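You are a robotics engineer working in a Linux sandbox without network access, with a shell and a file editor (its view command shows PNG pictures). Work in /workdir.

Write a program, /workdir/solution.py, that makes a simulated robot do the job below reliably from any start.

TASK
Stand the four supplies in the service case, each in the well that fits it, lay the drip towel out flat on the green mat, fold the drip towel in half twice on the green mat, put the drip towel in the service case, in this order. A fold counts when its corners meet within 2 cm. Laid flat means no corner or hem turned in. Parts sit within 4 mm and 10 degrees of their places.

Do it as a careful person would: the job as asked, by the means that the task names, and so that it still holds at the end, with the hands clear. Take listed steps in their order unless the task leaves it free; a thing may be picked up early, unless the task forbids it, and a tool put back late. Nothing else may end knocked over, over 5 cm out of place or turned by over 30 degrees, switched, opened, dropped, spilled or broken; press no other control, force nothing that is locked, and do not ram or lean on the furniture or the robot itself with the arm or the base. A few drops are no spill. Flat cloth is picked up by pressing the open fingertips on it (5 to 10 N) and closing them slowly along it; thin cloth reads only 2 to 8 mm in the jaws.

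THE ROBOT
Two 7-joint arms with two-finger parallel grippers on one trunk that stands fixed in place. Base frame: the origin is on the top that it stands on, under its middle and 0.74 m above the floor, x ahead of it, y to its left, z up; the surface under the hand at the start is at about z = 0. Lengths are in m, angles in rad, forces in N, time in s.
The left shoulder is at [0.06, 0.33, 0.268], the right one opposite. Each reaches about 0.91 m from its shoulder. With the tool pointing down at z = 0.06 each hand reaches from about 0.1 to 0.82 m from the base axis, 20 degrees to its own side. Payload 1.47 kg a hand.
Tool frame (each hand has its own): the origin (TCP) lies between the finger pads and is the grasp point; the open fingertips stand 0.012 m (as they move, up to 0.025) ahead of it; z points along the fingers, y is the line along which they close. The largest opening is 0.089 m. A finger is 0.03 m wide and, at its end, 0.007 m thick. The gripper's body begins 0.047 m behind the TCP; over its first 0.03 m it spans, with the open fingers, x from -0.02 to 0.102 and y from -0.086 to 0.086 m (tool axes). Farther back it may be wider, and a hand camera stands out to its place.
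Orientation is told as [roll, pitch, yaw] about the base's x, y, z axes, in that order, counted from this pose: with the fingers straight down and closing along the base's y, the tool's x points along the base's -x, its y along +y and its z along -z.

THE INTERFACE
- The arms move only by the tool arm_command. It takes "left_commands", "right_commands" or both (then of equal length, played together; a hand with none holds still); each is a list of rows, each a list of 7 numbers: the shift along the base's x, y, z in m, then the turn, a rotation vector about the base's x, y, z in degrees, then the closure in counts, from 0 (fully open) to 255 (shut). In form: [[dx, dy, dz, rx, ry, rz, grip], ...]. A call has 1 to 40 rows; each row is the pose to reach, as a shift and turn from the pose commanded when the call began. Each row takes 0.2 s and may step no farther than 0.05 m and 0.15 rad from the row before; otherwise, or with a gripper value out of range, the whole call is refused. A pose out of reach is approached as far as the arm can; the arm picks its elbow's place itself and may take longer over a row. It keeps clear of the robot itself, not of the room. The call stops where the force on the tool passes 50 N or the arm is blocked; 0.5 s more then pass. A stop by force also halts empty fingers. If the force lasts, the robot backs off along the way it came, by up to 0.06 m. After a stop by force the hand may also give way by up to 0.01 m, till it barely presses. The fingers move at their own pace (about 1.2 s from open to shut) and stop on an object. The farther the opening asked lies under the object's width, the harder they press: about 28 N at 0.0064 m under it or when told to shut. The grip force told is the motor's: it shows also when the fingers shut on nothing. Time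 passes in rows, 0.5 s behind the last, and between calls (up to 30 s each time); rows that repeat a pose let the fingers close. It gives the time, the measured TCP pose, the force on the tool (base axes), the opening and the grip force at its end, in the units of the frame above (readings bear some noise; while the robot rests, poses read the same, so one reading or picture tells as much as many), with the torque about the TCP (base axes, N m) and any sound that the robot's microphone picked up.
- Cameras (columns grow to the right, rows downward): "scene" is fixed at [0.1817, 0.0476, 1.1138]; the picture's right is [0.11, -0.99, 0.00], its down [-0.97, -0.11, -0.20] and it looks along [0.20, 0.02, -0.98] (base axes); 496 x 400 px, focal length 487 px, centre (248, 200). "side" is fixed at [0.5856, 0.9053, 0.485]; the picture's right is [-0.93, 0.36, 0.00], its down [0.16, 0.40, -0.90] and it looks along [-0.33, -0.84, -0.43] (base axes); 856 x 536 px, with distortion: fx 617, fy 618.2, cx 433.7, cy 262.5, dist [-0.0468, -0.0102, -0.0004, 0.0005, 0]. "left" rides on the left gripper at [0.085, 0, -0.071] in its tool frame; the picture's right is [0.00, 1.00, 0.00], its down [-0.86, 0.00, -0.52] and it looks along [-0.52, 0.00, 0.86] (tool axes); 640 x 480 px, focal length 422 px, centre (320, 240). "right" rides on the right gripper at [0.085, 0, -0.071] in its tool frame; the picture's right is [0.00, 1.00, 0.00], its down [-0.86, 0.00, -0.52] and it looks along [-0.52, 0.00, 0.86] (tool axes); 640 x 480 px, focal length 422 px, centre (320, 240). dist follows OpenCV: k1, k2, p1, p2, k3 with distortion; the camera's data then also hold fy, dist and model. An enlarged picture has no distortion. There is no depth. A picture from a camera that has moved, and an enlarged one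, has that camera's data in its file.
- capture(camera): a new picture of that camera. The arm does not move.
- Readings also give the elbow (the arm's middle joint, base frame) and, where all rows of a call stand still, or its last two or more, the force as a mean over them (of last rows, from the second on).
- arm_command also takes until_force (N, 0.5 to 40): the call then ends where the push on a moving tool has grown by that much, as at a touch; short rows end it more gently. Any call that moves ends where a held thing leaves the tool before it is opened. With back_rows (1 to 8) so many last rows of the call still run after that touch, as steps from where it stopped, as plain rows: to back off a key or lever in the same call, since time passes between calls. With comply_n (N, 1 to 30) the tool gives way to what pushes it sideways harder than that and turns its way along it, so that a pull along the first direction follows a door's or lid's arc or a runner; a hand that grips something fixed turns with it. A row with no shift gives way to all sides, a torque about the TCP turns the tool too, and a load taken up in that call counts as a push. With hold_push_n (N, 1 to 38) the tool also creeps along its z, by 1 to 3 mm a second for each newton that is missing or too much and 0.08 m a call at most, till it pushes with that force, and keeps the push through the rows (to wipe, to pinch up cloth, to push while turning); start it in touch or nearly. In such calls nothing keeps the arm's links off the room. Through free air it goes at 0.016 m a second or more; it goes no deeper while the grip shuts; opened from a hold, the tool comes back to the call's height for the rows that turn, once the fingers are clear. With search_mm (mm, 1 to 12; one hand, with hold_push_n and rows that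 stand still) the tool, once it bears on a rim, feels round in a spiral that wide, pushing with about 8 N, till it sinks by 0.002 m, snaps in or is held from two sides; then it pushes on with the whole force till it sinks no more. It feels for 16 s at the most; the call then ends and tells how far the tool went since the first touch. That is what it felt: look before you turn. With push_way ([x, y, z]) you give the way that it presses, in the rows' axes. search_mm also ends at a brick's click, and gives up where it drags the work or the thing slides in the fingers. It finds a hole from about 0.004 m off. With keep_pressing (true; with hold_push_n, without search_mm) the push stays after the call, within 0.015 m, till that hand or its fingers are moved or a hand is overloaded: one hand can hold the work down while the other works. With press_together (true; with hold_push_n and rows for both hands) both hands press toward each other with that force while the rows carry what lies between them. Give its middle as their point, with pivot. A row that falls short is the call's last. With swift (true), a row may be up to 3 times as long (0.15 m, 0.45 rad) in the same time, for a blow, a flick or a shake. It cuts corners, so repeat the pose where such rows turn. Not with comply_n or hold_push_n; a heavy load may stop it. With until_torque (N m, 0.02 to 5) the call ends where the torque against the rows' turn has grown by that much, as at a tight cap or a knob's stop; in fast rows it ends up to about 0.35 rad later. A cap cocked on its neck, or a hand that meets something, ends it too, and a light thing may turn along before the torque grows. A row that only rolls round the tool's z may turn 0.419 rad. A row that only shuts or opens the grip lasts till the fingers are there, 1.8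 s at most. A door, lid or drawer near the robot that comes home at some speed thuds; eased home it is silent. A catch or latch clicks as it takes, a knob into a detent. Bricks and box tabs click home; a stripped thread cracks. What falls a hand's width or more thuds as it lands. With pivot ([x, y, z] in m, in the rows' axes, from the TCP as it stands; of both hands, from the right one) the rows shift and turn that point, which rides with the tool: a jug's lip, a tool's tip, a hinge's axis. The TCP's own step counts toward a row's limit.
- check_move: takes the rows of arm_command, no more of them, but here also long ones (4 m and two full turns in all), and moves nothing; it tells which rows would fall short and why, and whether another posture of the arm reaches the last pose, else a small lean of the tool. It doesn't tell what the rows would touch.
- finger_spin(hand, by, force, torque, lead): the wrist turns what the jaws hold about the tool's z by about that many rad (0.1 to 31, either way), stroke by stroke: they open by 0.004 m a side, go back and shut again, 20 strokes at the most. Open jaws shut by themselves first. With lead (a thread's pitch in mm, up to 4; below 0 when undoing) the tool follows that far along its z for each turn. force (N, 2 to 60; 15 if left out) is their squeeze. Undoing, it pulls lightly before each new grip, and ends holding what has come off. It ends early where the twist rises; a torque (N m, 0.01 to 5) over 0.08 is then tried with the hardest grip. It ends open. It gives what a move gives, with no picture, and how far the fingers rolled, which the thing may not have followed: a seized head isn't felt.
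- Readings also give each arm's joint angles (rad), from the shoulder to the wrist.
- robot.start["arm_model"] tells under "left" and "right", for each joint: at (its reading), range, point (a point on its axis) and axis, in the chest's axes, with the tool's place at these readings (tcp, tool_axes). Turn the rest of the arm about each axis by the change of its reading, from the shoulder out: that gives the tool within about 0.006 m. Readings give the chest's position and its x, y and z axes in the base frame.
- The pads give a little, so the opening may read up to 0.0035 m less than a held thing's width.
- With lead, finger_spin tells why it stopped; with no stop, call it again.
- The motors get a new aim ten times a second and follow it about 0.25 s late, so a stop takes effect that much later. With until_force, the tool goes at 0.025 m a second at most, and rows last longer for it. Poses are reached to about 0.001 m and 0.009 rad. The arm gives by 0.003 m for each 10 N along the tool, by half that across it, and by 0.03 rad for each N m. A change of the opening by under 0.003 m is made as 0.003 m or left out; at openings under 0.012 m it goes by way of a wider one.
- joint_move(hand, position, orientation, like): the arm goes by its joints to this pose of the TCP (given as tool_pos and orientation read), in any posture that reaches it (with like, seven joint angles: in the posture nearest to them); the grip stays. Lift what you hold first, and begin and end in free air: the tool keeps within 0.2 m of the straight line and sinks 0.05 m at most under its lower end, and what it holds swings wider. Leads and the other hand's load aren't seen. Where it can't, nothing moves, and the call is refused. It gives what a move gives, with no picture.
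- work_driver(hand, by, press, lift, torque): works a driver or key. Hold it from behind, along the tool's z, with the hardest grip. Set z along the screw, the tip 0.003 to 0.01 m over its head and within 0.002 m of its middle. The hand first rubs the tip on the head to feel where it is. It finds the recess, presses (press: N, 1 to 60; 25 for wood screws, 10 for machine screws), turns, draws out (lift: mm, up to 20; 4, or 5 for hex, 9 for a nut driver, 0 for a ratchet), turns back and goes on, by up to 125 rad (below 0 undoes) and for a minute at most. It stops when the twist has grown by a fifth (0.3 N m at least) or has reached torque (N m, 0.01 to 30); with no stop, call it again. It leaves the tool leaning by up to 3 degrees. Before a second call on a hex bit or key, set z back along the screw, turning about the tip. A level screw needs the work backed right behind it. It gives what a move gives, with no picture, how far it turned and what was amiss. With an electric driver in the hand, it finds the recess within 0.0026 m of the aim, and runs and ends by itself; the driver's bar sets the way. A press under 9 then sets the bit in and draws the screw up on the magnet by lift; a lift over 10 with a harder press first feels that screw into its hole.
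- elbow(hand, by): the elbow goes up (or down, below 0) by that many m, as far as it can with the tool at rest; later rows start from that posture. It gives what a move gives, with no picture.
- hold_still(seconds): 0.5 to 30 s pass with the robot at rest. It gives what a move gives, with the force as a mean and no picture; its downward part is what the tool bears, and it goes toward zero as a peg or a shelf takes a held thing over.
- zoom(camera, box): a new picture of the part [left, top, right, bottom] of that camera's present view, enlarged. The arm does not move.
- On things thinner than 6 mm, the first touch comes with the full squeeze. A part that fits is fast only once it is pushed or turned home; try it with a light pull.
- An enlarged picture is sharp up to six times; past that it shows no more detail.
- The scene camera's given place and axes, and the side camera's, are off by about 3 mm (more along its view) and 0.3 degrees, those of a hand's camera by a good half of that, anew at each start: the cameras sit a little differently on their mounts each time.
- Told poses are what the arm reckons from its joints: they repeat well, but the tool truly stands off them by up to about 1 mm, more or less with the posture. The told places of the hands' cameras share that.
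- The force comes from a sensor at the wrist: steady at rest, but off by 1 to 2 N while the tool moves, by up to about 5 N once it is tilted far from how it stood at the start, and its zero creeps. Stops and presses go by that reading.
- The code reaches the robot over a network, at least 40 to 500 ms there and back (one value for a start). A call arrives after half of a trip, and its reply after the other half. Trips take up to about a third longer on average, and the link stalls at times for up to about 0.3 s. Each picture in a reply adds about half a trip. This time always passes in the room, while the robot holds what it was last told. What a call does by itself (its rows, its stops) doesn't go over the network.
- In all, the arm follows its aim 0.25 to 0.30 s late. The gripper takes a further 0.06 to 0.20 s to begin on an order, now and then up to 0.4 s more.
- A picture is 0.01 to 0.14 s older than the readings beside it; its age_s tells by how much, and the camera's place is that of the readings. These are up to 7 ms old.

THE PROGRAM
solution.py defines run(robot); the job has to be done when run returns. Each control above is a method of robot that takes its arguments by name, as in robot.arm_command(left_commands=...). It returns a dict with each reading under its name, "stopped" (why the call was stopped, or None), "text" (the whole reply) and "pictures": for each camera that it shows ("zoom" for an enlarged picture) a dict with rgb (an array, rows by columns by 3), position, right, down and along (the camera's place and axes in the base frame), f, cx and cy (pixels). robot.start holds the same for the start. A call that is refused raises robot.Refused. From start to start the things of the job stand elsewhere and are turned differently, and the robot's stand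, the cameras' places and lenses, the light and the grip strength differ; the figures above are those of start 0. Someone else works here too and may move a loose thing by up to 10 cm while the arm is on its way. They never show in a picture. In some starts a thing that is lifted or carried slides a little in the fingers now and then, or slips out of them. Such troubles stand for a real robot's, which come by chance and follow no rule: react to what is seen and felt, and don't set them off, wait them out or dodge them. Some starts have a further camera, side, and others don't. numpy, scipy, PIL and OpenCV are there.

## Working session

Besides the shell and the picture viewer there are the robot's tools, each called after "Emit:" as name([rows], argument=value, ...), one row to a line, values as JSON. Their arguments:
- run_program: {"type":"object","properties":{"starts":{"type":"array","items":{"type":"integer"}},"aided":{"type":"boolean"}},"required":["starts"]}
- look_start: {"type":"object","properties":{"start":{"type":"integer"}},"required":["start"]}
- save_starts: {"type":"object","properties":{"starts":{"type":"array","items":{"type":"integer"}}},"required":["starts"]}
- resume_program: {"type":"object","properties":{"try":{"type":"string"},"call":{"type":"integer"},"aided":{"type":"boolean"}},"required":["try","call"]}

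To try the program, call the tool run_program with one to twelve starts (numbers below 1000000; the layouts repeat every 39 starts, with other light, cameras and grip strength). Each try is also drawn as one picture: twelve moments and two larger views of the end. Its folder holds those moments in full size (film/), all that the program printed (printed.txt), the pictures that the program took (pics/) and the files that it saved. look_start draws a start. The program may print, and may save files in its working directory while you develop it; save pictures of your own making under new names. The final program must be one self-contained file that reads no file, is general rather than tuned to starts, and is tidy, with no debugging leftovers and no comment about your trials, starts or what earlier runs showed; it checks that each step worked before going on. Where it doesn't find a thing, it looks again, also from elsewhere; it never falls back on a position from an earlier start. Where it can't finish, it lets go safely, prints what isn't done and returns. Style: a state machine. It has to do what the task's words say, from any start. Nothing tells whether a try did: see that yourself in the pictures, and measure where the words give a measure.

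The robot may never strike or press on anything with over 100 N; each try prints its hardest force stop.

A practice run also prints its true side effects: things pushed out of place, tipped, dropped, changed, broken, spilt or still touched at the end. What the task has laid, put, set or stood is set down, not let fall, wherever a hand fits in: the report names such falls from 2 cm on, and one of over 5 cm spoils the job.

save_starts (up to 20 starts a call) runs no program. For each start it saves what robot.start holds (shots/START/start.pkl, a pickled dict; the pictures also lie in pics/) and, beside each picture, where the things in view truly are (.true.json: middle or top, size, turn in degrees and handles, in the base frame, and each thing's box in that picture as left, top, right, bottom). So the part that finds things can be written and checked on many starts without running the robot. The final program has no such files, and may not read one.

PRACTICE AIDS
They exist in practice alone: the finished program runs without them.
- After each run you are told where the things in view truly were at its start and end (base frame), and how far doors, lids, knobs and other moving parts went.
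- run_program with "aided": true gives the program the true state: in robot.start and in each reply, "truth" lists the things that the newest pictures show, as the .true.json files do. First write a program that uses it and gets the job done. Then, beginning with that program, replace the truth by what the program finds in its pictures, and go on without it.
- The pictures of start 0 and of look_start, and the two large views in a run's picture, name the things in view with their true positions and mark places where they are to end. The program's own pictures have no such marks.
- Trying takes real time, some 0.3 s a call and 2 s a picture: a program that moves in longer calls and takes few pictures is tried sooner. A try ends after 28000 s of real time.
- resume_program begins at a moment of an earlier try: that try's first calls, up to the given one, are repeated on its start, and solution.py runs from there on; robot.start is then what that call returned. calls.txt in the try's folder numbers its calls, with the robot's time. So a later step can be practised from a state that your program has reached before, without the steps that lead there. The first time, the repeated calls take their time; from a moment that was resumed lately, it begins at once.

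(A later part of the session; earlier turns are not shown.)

```bash
cd /workdir; cat src/a_geometry.py src/b_arm.py
```

```text
"""Stands four supplies in a service case, then spreads, folds and stows a drip towel."""
import collections
import contextlib
import copy
import enum
import itertools
from typing import NamedTuple

import cv2
import numpy as np
from scipy import ndimage
from scipy.interpolate import BPoly
from scipy.optimize import least_squares
from scipy.spatial import ConvexHull
from scipy.spatial.transform import Rotation

HANDS = ("left", "right")
SIDE = {"left": 1.0, "right": -1.0}
OTHER = {"left": "right", "right": "left"}
UP = np.array([0.0, 0.0, 1.0])


class Setback(Exception):
    """A step did not work; the state machine decides how to go on."""


# ---------------------------------------------------------------- geometry

def vec(*values):
    return np.array(values, float)


def at(point, z):
    return vec(point[0], point[1], z)


def norm(v):
    return float(np.linalg.norm(v))


def unit(v):
    return np.asarray(v, float) / max(norm(v), 1e-9)


def heading(v):
    return float(np.arctan2(v[1], v[0]))


def along(angle):
    return vec(np.cos(angle), np.sin(angle))


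def perp(v):
    return vec(-v[1], v[0])


def wrap(angle, period=2 * np.pi):
    return (angle + period / 2) % period - period / 2


def turn(rotvec):
    return Rotation.from_rotvec(rotvec).as_matrix()


def rotvec_between(start, end):
    return Rotation.from_matrix(end @ start.T).as_rotvec()


FINGERS_DOWN = np.diag([-1.0, 1.0, -1.0])


class Pose(NamedTuple):
    p: np.ndarray
    R: np.ndarray

    def shifted(self, shift):
        return Pose(self.p + shift, self.R)

    def raised(self, height):
        return Pose(self.p + height * UP, self.R)

    def at_height(self, z):
        return Pose(at(self.p, z), self.R)

    def spun(self, angle):
        return Pose(self.p, turn(angle * UP) @ self.R)

    def place(self, points):
        return self.p + points @ self.R.T

    def local(self, points):
        return (points - self.p) @ self.R

    def times(self, other):
        return Pose(self.place(other.p), self.R @ other.R)

    def inverse(self):
        return Pose(-self.p @ self.R, self.R.T)

    def toward(self, other, share):
        spin = turn(share * rotvec_between(self.R, other.R))
        return Pose(self.p + share * (other.p - self.p), spin @ self.R)


def upright(point, yaw):
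    return Pose(np.asarray(point, float), turn(yaw * UP))


def tool(point, yaw, lean=(0.0, 0.0)):
    """Fingers down, closing across `yaw`; the wrist leans along `lean` by its length in rad."""
    tilt = turn(vec(-lean[1], lean[0], 0.0))
    return Pose(np.asarray(point, float), tilt @ turn(yaw * UP) @ FINGERS_DOWN)


def subdivide(paths, step, turn_step=0.14):
    """Cuts the hands' waypoint lists, which are equally long, into rows that run together."""
    rows = {hand: [path[0]] for hand, path in paths.items()}
    for i in range(1, len(next(iter(paths.values())))):
        legs = [(path[i - 1], path[i]) for path in paths.values()]
        count = max(max(norm(b.p - a.p) / step, norm(rotvec_between(a.R, b.R)) / turn_step)
                    for a, b in legs)
        count = max(1, int(np.ceil(count)))
        for hand, (a, b) in zip(paths, legs):
            rows[hand] += [a.toward(b, k / count) for k in range(1, count + 1)]
    return rows


# ---------------------------------------------------------------- arm model

# Balls that cover the gripper: x, y, z in the tool frame, and radius.
HAND_BALLS = np.array([
    [0.0, 0.025, -0.005, 0.022], [0.0, -0.025, -0.005, 0.022],
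    [0.0, 0.045, -0.065, 0.032], [0.0, -0.045, -0.065, 0.032],
    [0.0, 0.0, -0.11, 0.05], [0.0, 0.0, -0.17, 0.05], [0.0, 0.0, -0.23, 0.055],
    [0.085, 0.0, -0.078, 0.034], [0.055, 0.0, -0.115, 0.03], [-0.055, 0.0, -0.15, 0.03]])
LINK_RADII = vec(0.085, 0.06, 0.065, 0.085, 0.075, 0.07, 0.065, 0.065)
BALL_RADII = np.concatenate([HAND_BALLS[:, 3], LINK_RADII])
ELBOW_BALL = len(HAND_BALLS) + 3
BACK_LIMIT = -0.135               # the arms stay ahead of this x, clear of the wall
ELBOW_LIMIT = 2.85                # bent farther, the wrist meets the upper arm
CAMERA_POLE = vec(0.03, 0.0)
UNFIT = 1000.0                    # cost of a posture or path that cannot be used


def penalty(margin, wanted):
    """Zero at the wanted margin, one at none, and UNFIT below none."""
    return np.clip(1 - margin / wanted, 0, None) ** 2 + UNFIT * (margin < 0)


def gap_between(balls_a, balls_b):
    """Least distance between two arms' balls, for each leading index."""
    spans = np.linalg.norm(balls_a[..., :, None, :] - balls_b[..., None, :, :], axis=-1)
    return (spans - BALL_RADII[:, None] - BALL_RADII).min(axis=(-1, -2))


class Arm:
    """Kinematics of one arm, worked for many postures at once."""

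    def __init__(self, hand, start):
        model = start["arm_model"][hand]
        origin, axes = np.array(start["chest position"]), np.array(start["chest axes"])
        self.side = SIDE[hand]
        self.zero = np.array(model["at"])
        self.low, self.high = np.array(model["range"]).T
        self.points = origin + np.array(model["point"]) @ axes
        self.axes = np.array([unit(a) for a in np.array(model["axis"]) @ axes])
        self.skews = np.array([np.cross(np.eye(3), a) for a in self.axes])
        self.tcp = origin + np.array(model["tcp"]) @ axes
        self.tool_axes = Rotation.from_matrix((np.array(model["tool_axes"]) @ axes).T).as_matrix()
        self.shoulder = self.points[0]
        self.keep_out = []
        self.random = np.random.default_rng(0)

    def elbow_room(self, point):
        """The lean of the wrist that eases the elbow at a point near the shoulder."""
        offset = point[:2] - self.shoulder[:2]
        return np.clip(2.5 * (0.38 - norm(offset)), 0, 0.45) * unit(offset)

    def forward(self, q):
        """Tool places and axes, joint places and Jacobians of the postures q."""
        R, t = np.tile(np.eye(3), (len(q), 1, 1)), np.zeros((len(q), 3))
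        points, axes = [], []
        for i, K in enumerate(self.skews):
            points.append(R @ self.points[i] + t)
            axes.append(R @ self.axes[i])
            angle = (q[:, i] - self.zero[i])[:, None, None]
            R = R @ (np.eye(3) + np.sin(angle) * K + (1 - np.cos(angle)) * (K @ K))
            t = points[-1] - R @ self.points[i]
        p, points, axes = R @ self.tcp + t, np.stack(points, 1), np.stack(axes, 1)
        jacobian = np.concatenate([np.cross(axes, p[:, None] - points), axes], 2)
        return p, R @ self.tool_axes, points, jacobian.transpose(0, 2, 1)

    def approach(self, q, pose, steps):
        """Moves the postures to the pose with least joint motion, as the controller does."""
        for _ in range(steps):
            p, R, _, J = self.forward(q)
            error = np.concatenate([pose.p - p, np.cross(R, pose.R, axis=-2).sum(-1) / 2], 1)
            JT = J.transpose(0, 2, 1)
            dq = (JT @ np.linalg.solve(J @ JT + 1e-4 * np.eye(6), error[..., None]))[..., 0]
            q = q + dq / np.maximum(1, np.abs(dq).max(1, keepdims=True) / 0.6)
        p, R, _, _ = self.forward(q)
        return q, np.linalg.norm(pose.p - p, axis=1) + 0.1 * np.linalg.norm(pose.R - R, axis=(1, 2))

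    def postures(self, pose, now):
        """Postures that reach the pose, some of them near the present one."""
        near = now + self.random.normal(0, 0.5, (40, 7)) * np.linspace(0, 1, 40)[:, None]
        q, miss = self.approach(np.vstack([near, self.random.uniform(self.low, self.high, (90, 7))]), pose, 25)
        q = self.low + (q - self.low) % (2 * np.pi)
        return q[(miss < 0.002) & (q < self.high).all(1)]

    def balls(self, q):
        """Middles of the balls that cover the hand, the upper arm, the elbow's housing and the forearm."""
        p, R, points, J = self.forward(q)
        shoulder, elbow, wrist = points[:, 0], points[:, 3], points[:, 5]
        links = [(shoulder + elbow) / 2, points[:, 2], elbow + 0.07 * J[:, 3:, 3]]
        links += [elbow + share * (wrist - elbow) for share in np.linspace(0, 1, 5)]
        hand = p[:, None] + HAND_BALLS[:, :3] @ R.transpose(0, 2, 1)
        return np.concatenate([hand, np.stack(links, 1)], 1)

    def strain(self, q, balls):
        """How near the postures come to joint stops, the room and the robot's own columns."""
        elbow, links = balls[:, ELBOW_BALL], balls[:, ELBOW_BALL:]
        outer = np.r_[:len(HAND_BALLS), -2, -1]
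        cost = penalty(np.minimum(q - self.low, self.high - q).min(1) - 0.04, 0.35)
        cost += penalty(ELBOW_LIMIT - q[:, 3], 0.3)
        cost += 2.5 * penalty(np.abs(q[:, 5]), 0.5)
        cost += penalty((balls[..., 0] - BALL_RADII).min(1) - BACK_LIMIT, 0.1)
        cost += penalty(links[..., 2].min(1) - 0.17, 0.08)
        cost += 0.3 * penalty(self.side * elbow[:, 1] - 0.05, 0.28)
        cost += 0.3 * penalty(elbow[:, 2] - 0.17, 0.3)
        pole = np.linalg.norm(balls[..., :2] - CAMERA_POLE, axis=2) - BALL_RADII
        cost += penalty(pole.min(1) - 0.05, 0.04)
        for foot in (self.shoulder, self.shoulder * vec(1, -1, 1)):
            offset = balls[:, outer] - foot
            offset[..., 2] = np.maximum(offset[..., 2], 0)
            cost += penalty((np.linalg.norm(offset, axis=2) - BALL_RADII[outer]).min(1) - 0.075, 0.06)
        for low, high in self.keep_out:
            outside = np.linalg.norm(balls - balls.clip(low, high), axis=2) - BALL_RADII
            cost += 3 * penalty(outside.min(1), 0.07)
        housing = np.linalg.norm(balls - self.shoulder * vec(1, -1, 1.1), axis=2) - BALL_RADII
        return cost + penalty(housing.min(1) - 0.145, 0.04)

    def rehearse(self, q, rows):
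        """Cost of running the rows from each posture, and the balls in every row."""
        worst, trail = np.zeros(len(q)), []
        for pose in rows:
            moved, miss = self.approach(q, pose, 3)
            trail.append(self.balls(moved))
            jerk = 3 * penalty(0.65 - np.abs(moved - q).max(1), 0.43)
            worst = np.maximum(worst, self.strain(moved, trail[-1]) + jerk + UNFIT * (miss > 0.003))
            q = moved
        return worst, np.stack(trail, 1)

    def transit(self, starts, ends, other_balls):
        """Cost of going by the joints from each start straight to its end."""
        starts, ends = np.broadcast_arrays(starts, ends)
        shares = np.linspace(0, 1, 13)[:, None, None]
        q = (starts + shares * (ends - starts)).reshape(-1, 7)
        balls = self.balls(q)
        strain = self.strain(q, balls)
        if other_balls is not None:
            strain += penalty(gap_between(balls, other_balls), 0.04)
        strain, balls = strain.reshape(len(shares), -1), balls.reshape(len(shares), len(ends), -1, 3)
        tip = balls[:, :, :2].mean(2)
        stray = np.linalg.norm(tip - (tip[0] + shares * (tip[-1] - tip[0])), axis=2).max(0)
        lowest = (balls[..., 2] - BALL_RADII).min(2)
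        floor = np.minimum(np.minimum(lowest[0], lowest[-1]) - 0.01, 0.13)
        sag = np.minimum(tip[0, :, 2], tip[-1, :, 2]) - tip[..., 2].min(0)
        unsafe = (strain[1:-1] >= UNFIT).any(0) | (lowest < floor).any(0) | (stray > 0.17) | (sag > 0.03)
        return UNFIT * unsafe + 0.2 * strain[1:-1].max(0) + 0.05 * np.abs(ends - starts).sum(1)

    def passage(self, start, end, other_balls):
        """Cost and postures of a safe way between two postures, by a detour if need be."""
        cost = self.transit(start[None], end[None], other_balls)[0]
        if cost < UNFIT:
            return cost, [end]
        stops = start + self.random.uniform(0.2, 0.8, (1500, 1)) * (end - start)
        stops += self.random.normal(0, 1, stops.shape) * np.linspace(0.15, 0.9, len(stops))[:, None]
        balls = self.balls(stops)
        stops = stops[(self.strain(stops, balls) < 1) & (balls[..., 2].min(1) > 0.18)][:120]
        if not len(stops):
            return UNFIT, []
        costs = self.transit(start, stops, other_balls) + self.transit(stops, end, other_balls)
        return costs.min() + 0.5, [stops[np.argmin(costs)], end]
```

```bash
cd /workdir; cat src/h_job.py
```

```text
# ---------------------------------------------------------------- the job

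SCOOP_INSETS = (0.021, 0.025, 0.023)      # how far from its edge the folded towel is pinned, attempt by attempt


class State(enum.Enum):
    ORIENT = enum.auto()
    SURVEY = enum.auto()
    STAND = enum.auto()
    INSPECT = enum.auto()
    FLATTEN = enum.auto()
    FOLD_ONCE = enum.auto()
    FOLD_AGAIN = enum.auto()
    STOW = enum.auto()
    CONFIRM = enum.auto()
    DONE = enum.auto()


class Job:
    """The state machine. Each state does one step, or checks the last one, and names the next state."""

    def __init__(self, robot):
        self.body = Body(robot)
        self.supplies = SupplyWork(self.body)
        self.towel = TowelWork(self.body)
        self.visits = collections.Counter()
        self.setbacks = 0
        self.towel_place = None
        self.shape = None
        self.folds = None         # how often the flat towel is known to be folded; None till it lies flat
        self.tries = 0            # attempts at the next step since the towel came to lie as it does
        self.draws = 0            # one-handed draws since the towel was last spread with both hands

    def states(self):
        """For each state: its step, where to go on after a setback, and how often it may be entered."""
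        return {State.ORIENT: (self.orient, State.ORIENT, 3),
                State.SURVEY: (self.survey, State.SURVEY, 30),
                State.STAND: (self.stand, State.SURVEY, 24),
                State.INSPECT: (self.inspect, State.INSPECT, 90),
                State.FLATTEN: (self.flatten, State.INSPECT, 48),
                State.FOLD_ONCE: (self.fold_once, State.INSPECT, 12),
                State.FOLD_AGAIN: (self.fold_again, State.INSPECT, 10),
                State.STOW: (self.stow, State.INSPECT, 14),
                State.CONFIRM: (self.confirm, State.INSPECT, 12)}

    def run(self):
        state, reason = State.ORIENT, "no attempt was good enough"
        while state is not State.DONE:
            step, fallback, limit = self.states()[state]
            self.visits[state] += 1
            dbg('state', state.name, self)
            if self.visits[state] > limit:
                self.let_go()
                print(f"Not done: {'; '.join(self.left_to_do())}. Last setback: {reason}.")
                return
            try:
                state = step()
            except Setback as setback:
                dbg('SETBACK', setback)
                self.setbacks, state, reason = self.setbacks + 1, fallback, str(setback)
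                self.let_go()
        print("Done: the supplies stand in their wells and the folded towel lies in the case.")

    def left_to_do(self):
        towel_steps = ["lay the towel flat", "fold it once", "fold it again", "put it in the case"]
        return ([f"stand the {supply.name} in its well" for supply in self.supplies.waiting()]
                + towel_steps[0 if self.folds is None else self.folds + 1:])

    def let_go(self):
        """Sets down whatever cloth the hands hold, opens them and lifts them clear."""
        body = self.body
        holding = [hand for hand in HANDS if self.shape and body.grips[hand] == SHUT]
        with contextlib.suppress(Setback):
            if holding:
                middle = np.mean([body.pose(hand).p for hand in holding], axis=0)
                shift = at(self.towel.mat.place(0.0, -0.03) - middle[:2], 0) * (middle[2] > LIFTED + 0.01)
                over = {hand: body.pose(hand).shifted(shift) for hand in holding}
                body.move({hand: [pose, pose.at_height(min(pose.p[2], LAID))] for hand, pose in over.items()}, 0.03)
        for hand in HANDS:
            with contextlib.suppress(Setback):
                if body.pose(hand).p[2] < HOVER or body.grips[hand] == SHUT:
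                    body.grip([hand], closure(max(body.opening(hand) + RELEASE_ROOM, 0.025)))
                    body.move({hand: [body.pose(hand).at_height(max(body.pose(hand).p[2], HOVER + 0.04))]}, 0.02)

    def orient(self):
        """Finds the mat and learns how the hand cameras sit."""
        if self.visits[State.ORIENT] > 1:
            for hand in HANDS:
                self.towel.step_aside(hand)
        self.towel.align_cameras(View(self.body.robot.capture(camera="scene")["pictures"]["scene"]))
        self.towel_place = self.towel.mat.place(0.0, -0.25)
        return State.SURVEY

    def survey(self):
        """Finds the case and the supplies."""
        self.towel.step_aside("right")
        self.supplies.survey(self.towel.mat, max(0, self.setbacks - 1))
        if self.supplies.waiting():
            return State.STAND
        self.body.obstacles.update(self.supplies.obstacles())
        return State.INSPECT

    def stand(self):
        seen = [supply for supply in self.supplies.waiting() if supply.name in self.supplies.things]
        if not seen:
            raise Setback("a supply is not in view")
        self.supplies.stand(seen[self.setbacks % len(seen)])
        return State.SURVEY

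    def inspect(self):
        """Looks at the towel, and so checks the last thing done to it."""
        towel = self.towel
        place, self.towel_place = self.towel_place, towel.mat.place(0.0, 0.25 * (self.visits[State.INSPECT] % 3 - 1))
        self.shape = towel.find_towel(place)
        self.towel_place, outline = towel.mat.place(0.0, -0.03), self.shape.outline
        dbg('inspected', self)
        on_mat = towel.mat.beyond(outline.points).max() < 0.008
        if on_mat and outline.area > 0.967 * TOWEL ** 2 and outline.fills(vec(TOWEL, TOWEL), 0.006, 0.014, 0.0165):
            folds = 0
        elif on_mat and self.folds in (0, 1) and outline.fills(STRIP_SIZE, 0.006, 0.008, 0.019):
            folds = 1
        elif on_mat and self.folds in (1, 2) and outline.fills(FOLDED_SIZE, 0.008, (0.008, 0.0125), 0.0138):
            folds = 2
        else:
            folds = None
        self.tries = self.tries + 1 if folds == self.folds else 0
        self.folds = folds if self.tries < 3 else None
        return {None: State.FLATTEN, 0: State.FOLD_ONCE, 1: State.FOLD_AGAIN, 2: State.STOW}[self.folds]

    def find_compartment(self, lookout=0):
        self.supplies.survey(self.towel.mat, lookout)
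        self.body.obstacles.update(self.supplies.obstacles())
        return self.supplies.compartment()

    def flatten(self):
        """Spreads the towel by a hem if one shows well enough; otherwise draws it out to bring one up."""
        outline, tray = self.shape.outline, self.supplies.compartment()
        worst = 3.4 + 0.9 * self.draws + 10 * max(0, outline.area / TOWEL ** 2 - 0.6)
        if tray.beyond(outline.points).min() < -0.02:
            tray = self.find_compartment()
        elif self.visits[State.FLATTEN] > 1 and self.towel.spread(self.shape, worst):
            self.draws = 0
            return State.INSPECT
        self.draws += 1
        self.towel.draw_out(self.shape, tray)
        return State.INSPECT

    def fold_once(self):
        self.towel.fold_once(self.shape)
        return State.INSPECT

    def fold_again(self):
        self.towel.fold_again(self.shape)
        return State.INSPECT

    def stow(self):
        inset = SCOOP_INSETS[(self.visits[State.STOW] - 1) % len(SCOOP_INSETS)]
        self.towel.stow(self.shape, self.find_compartment(), inset)
        return State.CONFIRM

    def confirm(self):
        """Checks that the towel lies folded inside the case."""
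        tray = self.find_compartment(self.visits[State.CONFIRM] - 1)
        self.folds, self.towel_place = None, tray.centre - vec(0, 0.15)
        dbg('confirmed', self)
        return State.DONE if self.towel.lies_in(tray) else State.INSPECT


def run(robot):
    Job(robot).run()
```

```bash
cd /workdir; cat src/c_body.py
```

```text
# ---------------------------------------------------------------- moving

FULL_OPENING = 0.0887
SHUT = 255
ARRIVED = 0.012                   # a hand this near its aim has arrived
DETOUR = 1.5                      # cost of a posture that cannot be reached directly
POSTURE_DRIFT = 0.2               # the joints may stray this far from the rehearsed posture
HARMLESS = ("left the tool", "passed its limit")      # stops that held cloth may bring about
WORK_WIDTH = 0.66                 # the work reaches this far to either side of the mat's middle
CAMERA_MOUNT = vec(0.085, 0.0, -0.071)
CAMERA_PITCH = 0.544              # a hand camera looks this far off the tool's z


def closure(opening):
    return int(round(np.clip(SHUT * (1 - opening / FULL_OPENING), 0, SHUT)))


def finger_reach(opening):
    """How far the fingertips stand ahead of the tool's origin; they move on an arc."""
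    return np.sqrt(0.055 ** 2 - (opening / 2 - 0.0088) ** 2) - 0.03


def camera_pose(eye, target, top):
    """Tool pose that puts the hand camera at `eye`, aimed at `target`, its top toward `top`."""
    ahead = unit(target - eye)
    right = unit(np.cross(ahead, at(top, 0.0)))
    R = np.column_stack([np.cross(right, ahead), right, ahead]) @ turn(vec(0, CAMERA_PITCH, 0))
    return Pose(eye - R @ CAMERA_MOUNT, R)


class Route(NamedTuple):
    """A rehearsed path of one hand, with the posture to begin it in."""
    cost: float
    path: list
    posture: np.ndarray
    balls: np.ndarray
    choice: int


class Plan(NamedTuple):
    """The hands' paths, and the postures by which each free hand gets to the first waypoint."""
    cost: float
    paths: dict
    entries: list

    def leg(self, first, last, hands=HANDS):
        return {hand: path[first:last] for hand, path in self.paths.items() if hand in hands}


NO_PLAN = Plan(UNFIT, {}, [])


def handiest(options, enough=7.0):
    """Of options that each begin with a plan, the first that is cheap enough, or else the cheapest."""
    tried = []
    for option in options:
        tried.append(option)
        if option[0].cost < enough:
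            break
    return min(tried, key=lambda option: option[0].cost)


class Body:
    """The robot's two arms: plans postures, moves, and checks that it arrived."""

    def __init__(self, robot):
        self.robot = robot
        self.readings = robot.start
        self.arms = {hand: Arm(hand, robot.start) for hand in HANDS}
        self.grips = {hand: closure(self.opening(hand)) for hand in HANDS}
        self.mounts = {hand: np.zeros(6) for hand in HANDS}
        self.obstacles = {}

    def pose(self, hand):
        R = Rotation.from_euler("xyz", self.readings[hand + "_orientation"]).as_matrix()
        return Pose(np.array(self.readings[hand + "_tool_pos"]), R @ FINGERS_DOWN)

    def joints(self, hand):
        return np.array(self.readings[hand + "_joint angles"])

    def opening(self, hand):
        return self.readings[hand + "_width"]

    def force(self, hand):
        return np.array(self.readings[hand + "_wrist_force"])

    def balls(self, hand):
        return self.arms[hand].balls(self.joints(hand)[None])[0]

    def pictures(self, hands):
        """What the hands' cameras show once the arms have come to rest."""
        self.readings = self.robot.hold_still(seconds=0.5)
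        views = [View(self.robot.capture(camera=hand)["pictures"][hand]).remounted(self.mounts[hand]) for hand in hands]
        for hand, view in zip(hands, views):
            view.mask_fingers(self.pose(hand), self.opening(hand))
        return views

    def picture(self, hand):
        return self.pictures([hand])[0]

    def keep_near(self, centre):
        """Keeps the arms out of the room to either side of the work, where other things stand."""
        for arm in self.arms.values():
            ends = sorted(centre[1] + arm.side * vec(WORK_WIDTH, 2.0))
            arm.keep_out = [(vec(-1, ends[0], -1), vec(0.21, ends[1], 0.265)), (vec(-1, ends[0], -1), vec(1, ends[1], 0.09))]

    def crowding(self, balls):
        """Cost of a hand's passing near the known obstacles."""
        if not self.obstacles:
            return 0.0
        things = np.vstack(list(self.obstacles.values()))
        spans = np.linalg.norm(balls[:, :len(HAND_BALLS), None] - things[:, :3], axis=-1)
        return 2 * penalty((spans - HAND_BALLS[:, 3:] - things[:, 3]).min(), 0.025)

    def routes(self, hand, rows, path, choice, stay):
        """The best few ways for one hand to run the rows."""
        arm, now = self.arms[hand], self.joints(hand)
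        q = now[None] if stay else arm.postures(rows[0], now)
        q = q[arm.strain(q, arm.balls(q)) < UNFIT] if len(q) else q
        if not len(q):
            return []
        cost, balls = arm.rehearse(q, rows)
        alike = np.abs(q[:, None] - q).max(2) < POSTURE_DRIFT
        cost += 0.5 * np.minimum((alike * cost).max(1) - cost, 5) + self.crowding(balls[np.argmin(cost)])
        if not stay:
            direct = arm.transit(now, q, None)
            cost += np.where(direct < UNFIT, direct, DETOUR + 0.15 * np.abs(q - now).sum(1))
        return [Route(cost[i], path, q[i], balls[i], choice) for i in np.argsort(cost)[:6]
                if cost[i] < UNFIT]

    def plan(self, choices, held=(), bias=0.0):
        """Picks one of the paths offered to each hand, each `bias` dearer than the one before."""
        offered = {(hand, i): path for hand in choices for i, path in enumerate(choices[hand])}
        rows = subdivide(offered, 0.06, 0.2)
        found = {hand: [] for hand in choices}
        for (hand, i), path in offered.items():
            found[hand] += self.routes(hand, rows[hand, i], path, i, hand in held)
        teams = []
        for routes in itertools.product(*found.values()):
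            other = routes[1].balls if len(routes) == 2 else self.balls(OTHER[next(iter(found))])
            cost = sum(route.cost + bias * route.choice for route in routes)
            teams.append((cost + 2 * penalty(gap_between(routes[0].balls, other).min(), 0.04), routes))
        tried = []
        for cost, routes in sorted(teams, key=lambda team: team[0]):
            postures = np.concatenate([route.posture for route in routes])
            if cost < UNFIT and len(tried) < 6 and all(np.abs(postures - t).max() > 0.5 for t in tried):
                tried.append(postures)
                entries = self.entries({h: r for h, r in zip(found, routes) if h not in held})
                if entries is not None:
                    return Plan(cost, {h: r.path for h, r in zip(found, routes)}, entries)
        return NO_PLAN

    def entries(self, routes):
        """The best order and postures in which the hands get to their routes; None if there is none."""
        best_cost, best = UNFIT, None
        for order in itertools.permutations(routes):
            places, total, entries = {hand: self.balls(hand) for hand in HANDS}, 0.0, []
            for hand in order:
                cost, stops = self.arms[hand].passage(self.joints(hand), routes[hand].posture, places[OTHER[hand]])
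                places[hand], total = routes[hand].balls[0], total + cost
                entries.append((hand, stops))
            if total < best_cost:
                best_cost, best = total, entries
        return best

    def enter(self, plan):
        """Brings the hands through free air to where their paths begin."""
        if plan is NO_PLAN:
            raise Setback("no posture reaches the place")
        dbg('enter', round(plan.cost, 2), [(h, len(s)) for h, s in plan.entries])
        for hand, stops in plan.entries:
            for stop in stops[:-1]:
                p, R, _, _ = self.arms[hand].forward(stop[None])
                self.swing(hand, Pose(p[0], R[0]), stop)
            self.swing(hand, plan.paths[hand][0], stops[-1])

    def swing(self, hand, pose, posture):
        """Goes by the joints; where the robot finds no way, to a place nearby and straight on from there."""
        away = unit(at(pose.p - self.pose(OTHER[hand]).p, 0))
        for near in (pose, pose.shifted(0.07 * away + 0.05 * UP)):
            orientation = Rotation.from_matrix(near.R @ FINGERS_DOWN).as_euler("xyz")
            try:
                self.readings = self.robot.joint_move(
                    hand=hand, position=near.p.tolist(), orientation=orientation.tolist(), like=posture.tolist())
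            except self.robot.Refused:
                continue
            return self.expect({hand: pose}) if near is pose else self.run({hand: [pose]})
        raise Setback(f"the {hand} arm cannot go there")

    def go_to(self, hand, poses):
        """Goes through free air to the first of the poses that is handy."""
        choices = {hand: [[pose] for pose in poses]}
        try:
            self.enter(self.plan(choices, bias=0.3))
        except Setback:
            self.unfold(hand)
            self.enter(self.plan(choices, bias=0.3))

    def unfold(self, hand):
        """Goes straight up and out to where the arm has room to change its posture."""
        pose, shoulder = self.pose(hand), self.arms[hand].shoulder
        ahead = shoulder[:2] + 0.42 * unit(unit(pose.p[:2] - shoulder[:2]) + vec(1, 0))
        self.move({hand: [pose.at_height(max(pose.p[2], 0.2)), Pose(at(ahead, 0.27), pose.R)]})

    def command(self, rows, closures=None, **options):
        """Sends each hand's poses after the first, with the closures if given; tells why it stopped."""
        commands = {}
        for hand, (origin, *poses) in rows.items():
            grips = closures or [self.grips[hand]] * len(poses)
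            commands[hand + "_commands"] = [
                (pose.p - origin.p).tolist() + np.degrees(rotvec_between(origin.R, pose.R)).tolist() + [grip]
                for pose, grip in zip(poses, grips)]
            self.grips[hand] = grips[-1]
        try:
            self.readings = self.robot.arm_command(**commands, **options)
        except self.robot.Refused as refusal:
            raise Setback(f"the robot refused a move: {refusal}") from refusal
        return self.readings["stopped"]

    def move(self, paths, step=0.045, **options):
        """Runs the hands together through their waypoints; tells why it stopped, if it did."""
        rows = subdivide({hand: [self.pose(hand)] + paths[hand] for hand in paths}, step)
        for first in range(0, len(next(iter(rows.values()))) - 1, 40):
            stopped = self.command({hand: rows[hand][first:first + 41] for hand in rows}, **options)
            if stopped:
                return stopped
        return None

    def haul(self, paths, step=0.045):
        """Like run, but goes on after a slip or a passing jolt, so that the cloth is still laid down."""
        rows = subdivide({hand: [self.pose(hand)] + paths[hand] for hand in paths}, step)
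        for _ in range(3):
            stopped = self.move({hand: rows[hand][1:] for hand in rows}, step + 0.004)
            if not any(word in (stopped or "") for word in HARMLESS) or max(norm(self.force(hand)) for hand in HANDS) > 10:
                break
            done = np.argmin(sum(np.array([norm(row.p - self.pose(hand).p) for row in rows[hand][:-1]])
                                 for hand in rows))
            rows = {hand: rows[hand][done:] for hand in rows}
        self.expect({hand: path[-1] for hand, path in paths.items()})

    def expect(self, poses, tolerance=ARRIVED):
        for hand, pose in poses.items():
            if norm(self.pose(hand).p - pose.p) > tolerance:
                raise Setback(f"the {hand} hand did not arrive")

    def run(self, paths, step=0.045, tolerance=ARRIVED):
        """Like move, but the hands have to arrive."""
        self.move(paths, step)
        self.expect({hand: path[-1] for hand, path in paths.items()}, tolerance)

    def grip(self, hands, *closures, **options):
        """Works the fingers through the closures, a row each, while the hands stand still."""
        return self.command({hand: [self.pose(hand)] * (len(closures) + 1) for hand in hands}, closures, **options)
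```

```bash
cd /workdir; cat src/d_vision.py src/e_models.py
```

```text
# ---------------------------------------------------------------- seeing

MAP_CELL = 0.0015
MAP_CORNER = vec(0.0, -0.8)
MAP_SHAPE = (540, 1000)


class View:
    """One picture with its camera."""

    def __init__(self, picture):
        self.rgb = np.ascontiguousarray(picture["rgb"])
        self.clear = np.ones(self.rgb.shape[:2], np.float32)
        self.eye = np.array(picture["position"], float)
        self.axes = np.array([picture[name] for name in ("right", "down", "along")], float)
        self.focal = float(picture["f"])
        self.centre = vec(picture["cx"], picture["cy"]) - 0.5
        self.edge_maps = {}
        self.hand = None

    def remounted(self, mount):
        """The same picture with the camera shifted and turned in its own axes."""
        view = copy.copy(self)
        view.eye, view.axes = self.eye + mount[:3] @ self.axes, turn(mount[3:]) @ self.axes
        return view

    def project(self, points):
        local = (np.asarray(points) - self.eye) @ self.axes.T
        return self.centre + self.focal * local[..., :2] / np.maximum(local[..., 2:], 1e-3)

    def on_plane(self, pixels, z):
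        flat = (np.asarray(pixels, float) - self.centre) / self.focal
        rays = flat @ self.axes[:2] + self.axes[2]
        return (self.eye + rays * (z - self.eye[2]) / rays[..., 2:])[..., :2]

    def sample(self, image, points):
        pixels = self.project(points).astype(np.float32)
        return cv2.remap(image, pixels[..., 0], pixels[..., 1], cv2.INTER_LINEAR)

    def sees(self, points):
        return self.sample(self.clear, points) > 0.99

    def edge_map(self, sigma):
        """At each pixel the squared slope of the colour, as a vector at twice its angle."""
        if sigma not in self.edge_maps:
            down, right = np.gradient(blur(np.float32(self.rgb), sigma) * sigma ** 0.7, axis=(0, 1))
            self.edge_maps[sigma] = np.dstack([(right ** 2 - down ** 2).mean(2), (2 * right * down).mean(2)])
        return self.edge_maps[sigma]

    def mask_fingers(self, pose, opening):
        self.hand = pose
        for side in (-1, 1):
            block = [(x, side * (opening / 2 + y), z) for x in (-0.02, 0.018)
                     for y, z in ((-0.003, 0.024), (0.012, 0.024), (-0.003, -0.05), (0.04, -0.05))]
            pixels = self.project(pose.place(np.array(block)))
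            cv2.fillConvexPoly(self.clear, cv2.convexHull(pixels.astype(np.int32)), 0)


def blur(image, sigma):
    return cv2.GaussianBlur(image, (0, 0), sigma)


def hue_mask(rgb, hues, saturation, value):
    hsv = cv2.cvtColor(blur(rgb, 0.8), cv2.COLOR_RGB2HSV)
    return cv2.inRange(hsv, (hues[0], saturation, value), (hues[1], 255, 255)).astype(np.float32) / 255


def yellow(rgb):
    return hue_mask(rgb, (17, 36), 95, 50)


def green(rgb):
    return hue_mask(rgb, (50, 100), 45, 35)


def map_points(z):
    i, j = np.indices(MAP_SHAPE)
    return np.dstack([MAP_CORNER[0] + i * MAP_CELL, MAP_CORNER[1] + j * MAP_CELL, np.full(MAP_SHAPE, z)])


def from_map(contour):
    return MAP_CORNER + contour.reshape(-1, 2)[:, ::-1] * MAP_CELL


def disc(radius):
    size = 2 * int(round(radius / MAP_CELL)) + 1
    return cv2.getStructuringElement(cv2.MORPH_ELLIPSE, (size, size))


def largest_blob(mask):
    count, labels, stats, _ = cv2.connectedComponentsWithStats(mask.astype(np.uint8))
    if count < 2:
        return np.zeros(mask.shape, np.uint8)
    return (labels == 1 + np.argmax(stats[1:, cv2.CC_STAT_AREA])).astype(np.uint8)


def colour_map(views, colour, z):
    """Cells that every view which sees them shows in the colour, and the cells seen."""
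    points = map_points(z)
    seen, other = np.zeros(MAP_SHAPE, bool), np.zeros(MAP_SHAPE, bool)
    for view in views:
        visible = view.sees(points)
        seen |= visible
        other |= visible & (view.sample(colour(view.rgb), points) < 0.5)
    return seen & ~other, seen


class Square(NamedTuple):
    """A rectangle on the table: `angle` is that of its first side."""
    centre: np.ndarray
    angle: float
    size: np.ndarray

    @classmethod
    def around(cls, points):
        centre, size, degrees = cv2.minAreaRect(np.float32(points * 1000))
        angle = wrap(np.radians(degrees), np.pi / 2)
        if abs(wrap(angle - np.radians(degrees), np.pi)) > 1:
            size = size[::-1]
        return cls(np.array(centre) / 1000, angle, np.array(size) / 1000)

    def place(self, ahead, left):
        return self.centre + ahead * along(self.angle) + left * perp(along(self.angle))

    def local(self, points):
        return (points - self.centre) @ np.array([along(self.angle), perp(along(self.angle))]).T

    def corners(self):
        a, b = self.size / 2
        return np.array([self.place(*c) for c in ((a, b), (-a, b), (-a, -b), (a, -b))])

    def beyond(self, points):
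        """How far the points lie outside; below zero inside."""
        return (np.abs(self.local(points)) - self.size / 2).max(-1)

    def wall_balls(self, height):
        """Balls that stand for walls of this height round the rectangle."""
        inner = Square(self.centre, self.angle, self.size - 0.02).corners()
        spots = [a + s * (b - a) for a, b in zip(inner, np.roll(inner, 1, 0))
                 for s in np.linspace(0, 1, int(norm(b - a) / 0.02), endpoint=False)]
        return np.array([[*spot, height - 0.015, 0.015] for spot in spots])


def find_box(patch, size):
    """The rectangle of this size that the patch fills best and overflows least, with its score."""
    shrink, best = 2, (-1.0, None)
    small = cv2.resize(patch.astype(np.float32), None, fx=1 / shrink, fy=1 / shrink,
                       interpolation=cv2.INTER_AREA)
    offsets = np.moveaxis(np.mgrid[-36:37, -36:37], 0, -1) * shrink * MAP_CELL
    for angle in np.radians(np.arange(-90, 90, 10)):
        beyond = (np.abs(Square(vec(0, 0), angle, size).local(offsets)) - size / 2).max(-1)
        inside, ring = beyond < -0.002, (beyond > 0.005) & (beyond < 0.02)
        scores = cv2.filter2D(small, -1, np.float32(inside / inside.sum() - ring / ring.sum()),
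                              borderType=cv2.BORDER_CONSTANT)
        cell = np.unravel_index(np.argmax(scores), scores.shape)
        if scores[cell] > best[0]:
            best = scores[cell], Square(MAP_CORNER + (shrink * np.array(cell) + 0.5) * MAP_CELL, angle, size)
    return best


def find_mat(views):
    patch = cv2.morphologyEx(np.uint8(colour_map(views, green, 0.0)[0]), cv2.MORPH_CLOSE, disc(0.004))
    patch = largest_blob(cv2.morphologyEx(patch, cv2.MORPH_OPEN, disc(0.006)))
    if patch.sum() * MAP_CELL ** 2 < 0.03:
        raise Setback("the mat is not in view")
    return Square.around(from_map(cv2.findNonZero(patch)))


class Relief:
    """Heights of the towel, from matching the grain of its weave in two views."""
    CELL = 0.001
    LEVELS = np.r_[-0.002:0.016:0.001, 0.016:0.06:0.0015]
    UNKNOWN = 0.02

    def __init__(self, views, mat, rim):
        both = np.vstack([mat.corners(), rim])
        self.origin = both.min(0) - 0.03
        x, y = np.float32(np.mgrid[[slice(a, b, self.CELL) for a, b in zip(self.origin, both.max(0) + 0.03)]])
        ground = np.dstack([x, y, 0 * x])
        grains = [self.grain(view, ground, yellow) for view in views]
        shift = self.register(*(blur(self.grain(view, ground, green), 1) for view in views))
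        grains[1] = cv2.warpAffine(grains[1], shift, x.shape[::-1], flags=cv2.INTER_LINEAR | cv2.WARP_INVERSE_MAP)
        (top, left), (bottom, right) = np.int32((np.array([rim.min(0) - 0.02, rim.max(0) + 0.02]) - self.origin) / self.CELL)
        x, y = x[top:bottom, left:right], y[top:bottom, left:right]
        scores = np.array([self.match(*(self.lifted(view, grain, x, y, z) for view, grain in zip(views, grains)))
                           for z in self.LEVELS])
        levels = self.LEVELS[:, None, None]
        weights = np.exp(25 * (scores - scores.max(0))) * (np.abs(levels - self.LEVELS[scores.argmax(0)]) < 0.0031)
        self.heights = np.where(scores.max(0) > 0.27, (weights * levels).sum(0) / weights.sum(0), self.UNKNOWN)
        self.corner = vec(x[1, 1], y[1, 1])

    @staticmethod
    def grain(view, ground, colour):
        """The fine pattern of what has this colour, as if it lay on the table."""
        mask = cv2.erode(np.float32((view.sample(colour(view.rgb), ground) > 0.5) & view.sees(ground)), np.ones((5, 5)))
        light = np.log(view.sample(np.float32(view.rgb), ground)[..., :2].sum(2) + 10) * mask
        fine, coarse = (blur(light, sigma) / (blur(mask, sigma) + 1e-4) for sigma in (0.9, 3.5))
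        detail = (fine - coarse) * mask
        return np.tanh(detail / (2.25 * np.median(np.abs(detail[mask > 0])) + 1e-6)) if mask.any() else detail

    @staticmethod
    def register(first, second):
        """The small affine shift that lays two pictures of the mat's grid on each other."""
        scores = cv2.matchTemplate(second, first[8:-8, 8:-8], cv2.TM_CCORR)
        row, column = np.array(np.unravel_index(scores.argmax(), scores.shape)) - 8
        shift = np.float32([[1, 0, column], [0, 1, row]])
        try:
            return cv2.findTransformECC(first, second, shift.copy(), cv2.MOTION_AFFINE, (3, 20, 1e-3), None, 3)[1]
        except cv2.error:
            return shift

    def lifted(self, view, grain, x, y, z):
        spread = z / (view.eye[2] - z)
        rows, columns = ((c + (c - eye) * spread - origin) / self.CELL for c, eye, origin in zip((x, y), view.eye, self.origin))
        return cv2.remap(grain, np.float32(columns), np.float32(rows), cv2.INTER_LINEAR)

    @staticmethod
    def match(a, b):
        ab, aa, bb = (blur(cv2.resize(product, None, fx=1 / 3, fy=1 / 3, interpolation=cv2.INTER_AREA), 2)
                      for product in (a * b, a * a, b * b))
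        return ab / (np.sqrt(aa * bb) + 0.03)

    def __call__(self, points):
        cells = np.moveaxis((points - self.corner) / (3 * self.CELL), -1, 0)
        return ndimage.map_coordinates(self.heights, cells, order=1, cval=self.UNKNOWN)


class Outline:
    """The towel's rim seen from above, anticlockwise, with a point every SPACING."""
    SPACING = 0.002

    def __init__(self, blob):
        contours = cv2.findContours(blob, cv2.RETR_EXTERNAL, cv2.CHAIN_APPROX_NONE)[0]
        rim = ndimage.gaussian_filter1d(from_map(max(contours, key=len)), 1.2, axis=0, mode="wrap")
        if cv2.contourArea(np.float32(rim), oriented=True) < 0:
            rim = rim[::-1]
        rim = np.vstack([rim, rim[:1]])
        run = np.r_[0, np.cumsum(np.linalg.norm(np.diff(rim, axis=0), axis=1))]
        steps = np.arange(0, run[-1], self.SPACING)
        self.points = np.column_stack([np.interp(steps, run, rim[:, k]) for k in (0, 1)])
        self.area = float(cv2.contourArea(np.float32(self.points)))
        self.centre = MAP_CORNER + np.array(ndimage.center_of_mass(blob)) * MAP_CELL
        self.box = Square.around(self.points)

    def covers(self, point):
        return cv2.pointPolygonTest(np.float32(self.points), tuple(point), False) > 0

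    def hem(self, index, sense):
        """Direction of the rim as it leaves a point, forward or backward."""
        near = self.points[(index + sense * np.arange(4, 21)) % len(self.points)]
        way = np.linalg.svd(near - near.mean(0))[2][0]
        return way * np.sign(way @ (near[-1] - near[0]))

    def bends(self, span):
        steps = round(span / self.SPACING)
        before = self.points - np.roll(self.points, steps, 0)
        after = np.roll(self.points, -steps, 0) - self.points
        return wrap(np.arctan2(after[:, 1], after[:, 0]) - np.arctan2(before[:, 1], before[:, 0]))

    def tips(self):
        """The points at which two straight pieces of the rim meet at a right angle or so, or more sharply."""
        bends = self.bends(0.026)
        peaks = (bends == ndimage.maximum_filter1d(bends, 19, mode="wrap")) & (bends > np.radians(45))
        return [self.points[i] for i in np.flatnonzero(peaks) if self.hem(i, 1) @ self.hem(i, -1) > np.cos(2.0)]

    def fills(self, size, short, over, notch):
        """Tells if this is a rectangle of about this size, with no deeper notch at a corner or in a side."""
        excess = self.box.size - size
        gaps = np.linalg.norm(self.points[:, None] - self.box.corners(), axis=2).min(0)
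        dbg('fills', excess, gaps, -self.box.beyond(self.points).min())
        return -short < excess.min() and (excess < over).all() and max(*gaps, -self.box.beyond(self.points).min()) < notch


def sharpest_line(view, outline):
    """How much the sharpest line well inside the outline stands out from the weave."""
    cells = np.moveaxis(np.mgrid[-0.11:0.11:0.001, -0.11:0.11:0.001], 0, -1)
    points = np.dstack([outline.centre + cells, np.full(cells.shape[:2], 0.003)])
    cloth = ndimage.binary_fill_holes(view.sample(yellow(view.rgb), points) > 0.5)
    inner = ndimage.binary_erosion(cloth, iterations=20)
    light = np.log(view.sample(np.float32(view.rgb), points).sum(2) + 10)
    light, lines = np.where(cloth, light, light[inner].mean()), []
    for angle in np.radians(np.arange(0, 180, 10)):
        a, b = np.moveaxis(Square(vec(0, 0), angle, None).local(np.moveaxis(np.mgrid[-24:25, -24:25], 0, -1)), -1, 0)
        step = np.exp(-a ** 2 / 162) * b * (np.exp(-b ** 2 / 2) - np.exp(-b ** 2 / 12.5) / 15.6)
        ridge = np.exp(-a ** 2 / 162 - b ** 2 / 2.88) * (1 - b ** 2 / 1.44)
        lines.append(np.hypot(*(cv2.filter2D(light, -1, (k - k.mean()) / np.abs(k).sum()) for k in (step, ridge))))
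    lines = np.max(lines, axis=0)[inner]
    return lines.max() / np.median(lines)

# ---------------------------------------------------------------- fitting rigid things to pictures

def ring(size, z, centre=(0.0, 0.0)):
    """Corner points of a level circle of one size, or a level rectangle of two."""
    if np.isscalar(size):
        flat = size / 2 * np.array([along(angle) for angle in np.arange(32) * np.pi / 16])
    else:
        flat = Square(vec(0, 0), 0.0, np.array(size)).corners()
    return np.column_stack([flat + centre, np.full(len(flat), z)])


def dots(starts, ends):
    """Points about 2 mm apart on the segments, with their directions and their segments' numbers."""
    counts = np.ceil(np.linalg.norm(ends - starts, axis=1) / 0.0028).astype(int)
    owners = np.repeat(np.arange(len(starts)), counts)
    shares = np.concatenate([(np.arange(count) + 0.5) / count for count in counts])
    return starts[owners] + shares[:, None] * (ends - starts)[owners], (ends - starts)[owners], owners


class Solid:
    """The convex body that some rings of points span."""

    def __init__(self, *rings):
        hull = ConvexHull(np.vstack(rings))
        self.normals, self.offsets = hull.equations[:, :3], hull.equations[:, 3]
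        edges = np.array([(face, other, *np.delete(hull.simplices[face], k))
                          for face, others in enumerate(hull.neighbors) for k, other in enumerate(others)
                          if face < other and self.normals[face] @ self.normals[other] < 0.9999])
        self.spots, self.ways, owners = dots(hull.points[edges[:, 2]], hull.points[edges[:, 3]])
        self.faces = edges[owners, :2]
        self.sharp = self.normals[self.faces].prod(1).sum(1) < 0.9

    def heights(self, points):
        return points @ self.normals.T + self.offsets

    def edges(self, eye):
        first, second = (self.heights(eye) > 0)[self.faces].T
        shown = (first != second) | (first & second & self.sharp)
        return self.spots[shown], self.ways[shown]

    def hides(self, eye, points, margin):
        start, end = self.heights(points) - margin, self.heights(eye) - margin
        crossing = start / (start - end + 1e-12)
        return np.where(end < start, crossing, 0).max(1).clip(0) < np.where(end > start, crossing, 1).min(1)


class Model:
    """A rigid thing in its own axes: its solids, and closed lines that show on it."""

    def __init__(self, solids, lines=()):
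        self.solids = solids
        self.marks = [dots(line, np.roll(line, 1, 0))[:2] for line in lines]

    def edges(self, eye):
        spots, ways = map(np.vstack, zip(*[solid.edges(eye) for solid in self.solids], *self.marks))
        shown = ~self.hides(eye, spots, -0.0002)
        return spots[shown], ways[shown]

    def hides(self, eye, points, margin):
        return np.any([np.zeros(len(points))] + [solid.hides(eye, points, margin) for solid in self.solids], 0)

    def distance(self, points):
        return min(solid.heights(points).max(1).min() for solid in self.solids)


class Thing(NamedTuple):
    """A model in its place, and how well the pictures bear that out."""
    model: Model
    pose: Pose
    score: float = 0.0

    def distance(self, points):
        return self.model.distance(self.pose.local(points))

    def balls(self, radius):
        spots = np.vstack([solid.spots[::12] for solid in self.model.solids])
        return np.column_stack([self.pose.place(spots), np.full(len(spots), radius)])

    def hides(self, eye, points, margin):
        return self.model.hides(self.pose.local(eye), self.pose.local(points), margin)

    def sight(self, view, others):
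        """The points of its edges that the view should show, and twice the angle of the slope there."""
        spots, ways = self.model.edges(self.pose.local(view.eye))
        spots, ways = self.pose.place(spots), ways @ self.pose.R.T
        shown = view.sees(spots[None])[0]
        for other in others:
            shown &= ~other.hides(view.eye, spots, 0.001)
        run = view.project(spots + 0.01 * ways) - view.project(spots)
        return spots[shown], 2 * np.arctan2(run[shown, 0], -run[shown, 1])

    def match(self, sights, trials, sigma):
        """For each trial shift and turn, the mean strength of the pictures' edges under its own."""
        total, count, turns = 0.0, 8, turn(trials[:, 3:]).transpose(0, 2, 1)
        for view, spots, angles in sights:
            slopes = view.sample(view.edge_map(sigma), self.pose.p + trials[:, None, :3] + (spots - self.pose.p) @ turns)
            strength = np.sqrt(np.clip(slopes[..., 0] * np.cos(angles) + slopes[..., 1] * np.sin(angles), 0, None))
            total, count = total + (strength / (strength + 7)).sum(1), count + len(spots)
        return total / count + np.zeros(len(trials))

    def fitted(self, views, moves, others=()):
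        """The thing where it matches the pictures best; each move is a shift and turn that it may take either way."""
        sights = [(view, *self.sight(view, others)) for view in views]
        sights = [sight for sight in sights if len(sight[1])]
        random, moves = np.random.default_rng(0), np.array(moves)
        trials = np.vstack([np.zeros(len(moves)), random.uniform(-1, 1, (300 * len(moves), len(moves)))])
        for step in range(14):
            scores = self.match(sights, trials @ moves, 1.8 if step < 3 else 0.9) - 0.01 * (trials ** 2).sum(1)
            best = trials[np.argsort(-scores)[:12]]
            a, b, c = best[random.integers(12, size=(3, 70))]
            trials = np.vstack([best, a + 0.7 * (b - c) + random.normal(0, 0.15 * 0.75 ** step, a.shape)])
        move = best[0] @ moves
        return Thing(self.model, Pose(self.pose.p + move[:3], turn(move[3:]) @ self.pose.R), scores.max())


def slides(shift, spin=0.0):
    """The moves of a thing that stays on its floor."""
    return [move for move in np.diag([shift, shift, 0, 0, 0, spin]) if move.any()]


def best_of(things):
    return max(things, key=lambda thing: thing.score, default=Thing(None, None))


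# ---------------------------------------------------------------- calibrating the hand cameras

FINGER_OUTLINE = np.array([(14.8, 51.7, -1), (14.8, 51.7, 11), (14.8, 44.3, 11), (-14.8, 44.3, 11), (-14.8, 44.3, -20)])
OPEN_FINGERS = Model([], [np.vstack([FINGER_OUTLINE, FINGER_OUTLINE[-2:0:-1]]) * (1, side, 1) / 1000 for side in (1, -1)])
FINGER_MARKS = np.array([(0, 0.046, 0.005), (0, -0.046, 0.005)])


def finger_pixels(view):
    """Where the picture of a hand camera shows the marks on the open fingers."""
    bare, axes = copy.copy(view), view.hand.R.T
    bare.clear = np.ones_like(view.clear)
    moves = [np.r_[0.007 * axis, 0, 0, 0] for axis in axes] + [np.r_[0, 0, 0, 0.012 * axes[2]]]
    return view.project(Thing(OPEN_FINGERS, view.hand).fitted([bare], moves).pose.place(FINGER_MARKS))


def mat_edge_pixels(view, mat):
    """Pixels at which the green of the mat gives way to the bare table."""
    corners, steps, pixels = mat.corners(), np.linspace(-0.012, 0.012, 49), []
    for a, b in zip(corners, np.roll(corners, 1, 0)):
        stations = a + np.linspace(0.05, 0.95, 40)[:, None] * (b - a)
        outward = unit((a + b) / 2 - mat.centre)
        points = np.dstack([stations[:, None] + steps[:, None] * outward, np.zeros((40, 49))])
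        red = view.sample(np.float32(view.rgb[..., 0]), points)
        inside, outside = np.median(red[:, :10], axis=1), np.median(red[:, -10:], axis=1)
        good = view.sees(points).all(1) & (outside > inside + 25)
        good &= view.sample(green(view.rgb), points[:, :10]).mean(1) > 0.7
        good &= view.sample(1 - hue_mask(view.rgb, (0, 180), 70, 0), points[:, -10:]).min(1) > 0.9
        for line, profile, low, high in zip(points[good], red[good], inside[good], outside[good]):
            k = np.argmax(profile > (low + high) / 2)
            share = ((low + high) / 2 - profile[k - 1]) / (profile[k] - profile[k - 1] + 1e-6)
            pixels.append(view.project(line[k - 1] + share * (line[k] - line[k - 1])))
    return np.reshape(pixels, (-1, 2))


def calibrate(looks, mat):
    """The hand cameras' mounting errors and the mat, from each hand's looks at its edges and at the fingers."""
    edges = [(k, view, mat_edge_pixels(view, mat)) for k, hand in enumerate(HANDS) for view in looks[hand]]
    fingers = [(k, view, finger_pixels(view)) for k, hand in enumerate(HANDS) for view in looks[hand]]

    def misfit(x):
        square, mounts = Square(x[:2], x[2], x[3:5]), x[5:].reshape(2, 6)
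        gaps = [square.beyond(view.remounted(mounts[k]).on_plane(pixels, 0.0)) / 0.003 for k, view, pixels in edges]
        gaps += [(view.remounted(mounts[k]).project(view.hand.place(FINGER_MARKS)) - pixels).ravel() / 0.5
                 for k, view, pixels in fingers]
        return np.concatenate(gaps + [x[5:] / 0.003])

    x = least_squares(misfit, np.r_[mat.centre, mat.angle, mat.size, np.zeros(12)], loss="soft_l1", x_scale=0.001).x
    dbg('calib', x, [len(e[2]) for e in edges], np.round(misfit(x)[-36:-12], 1))
    return dict(zip(HANDS, x[5:].reshape(2, 6))), Square(x[:2], x[2], x[3:5])
```

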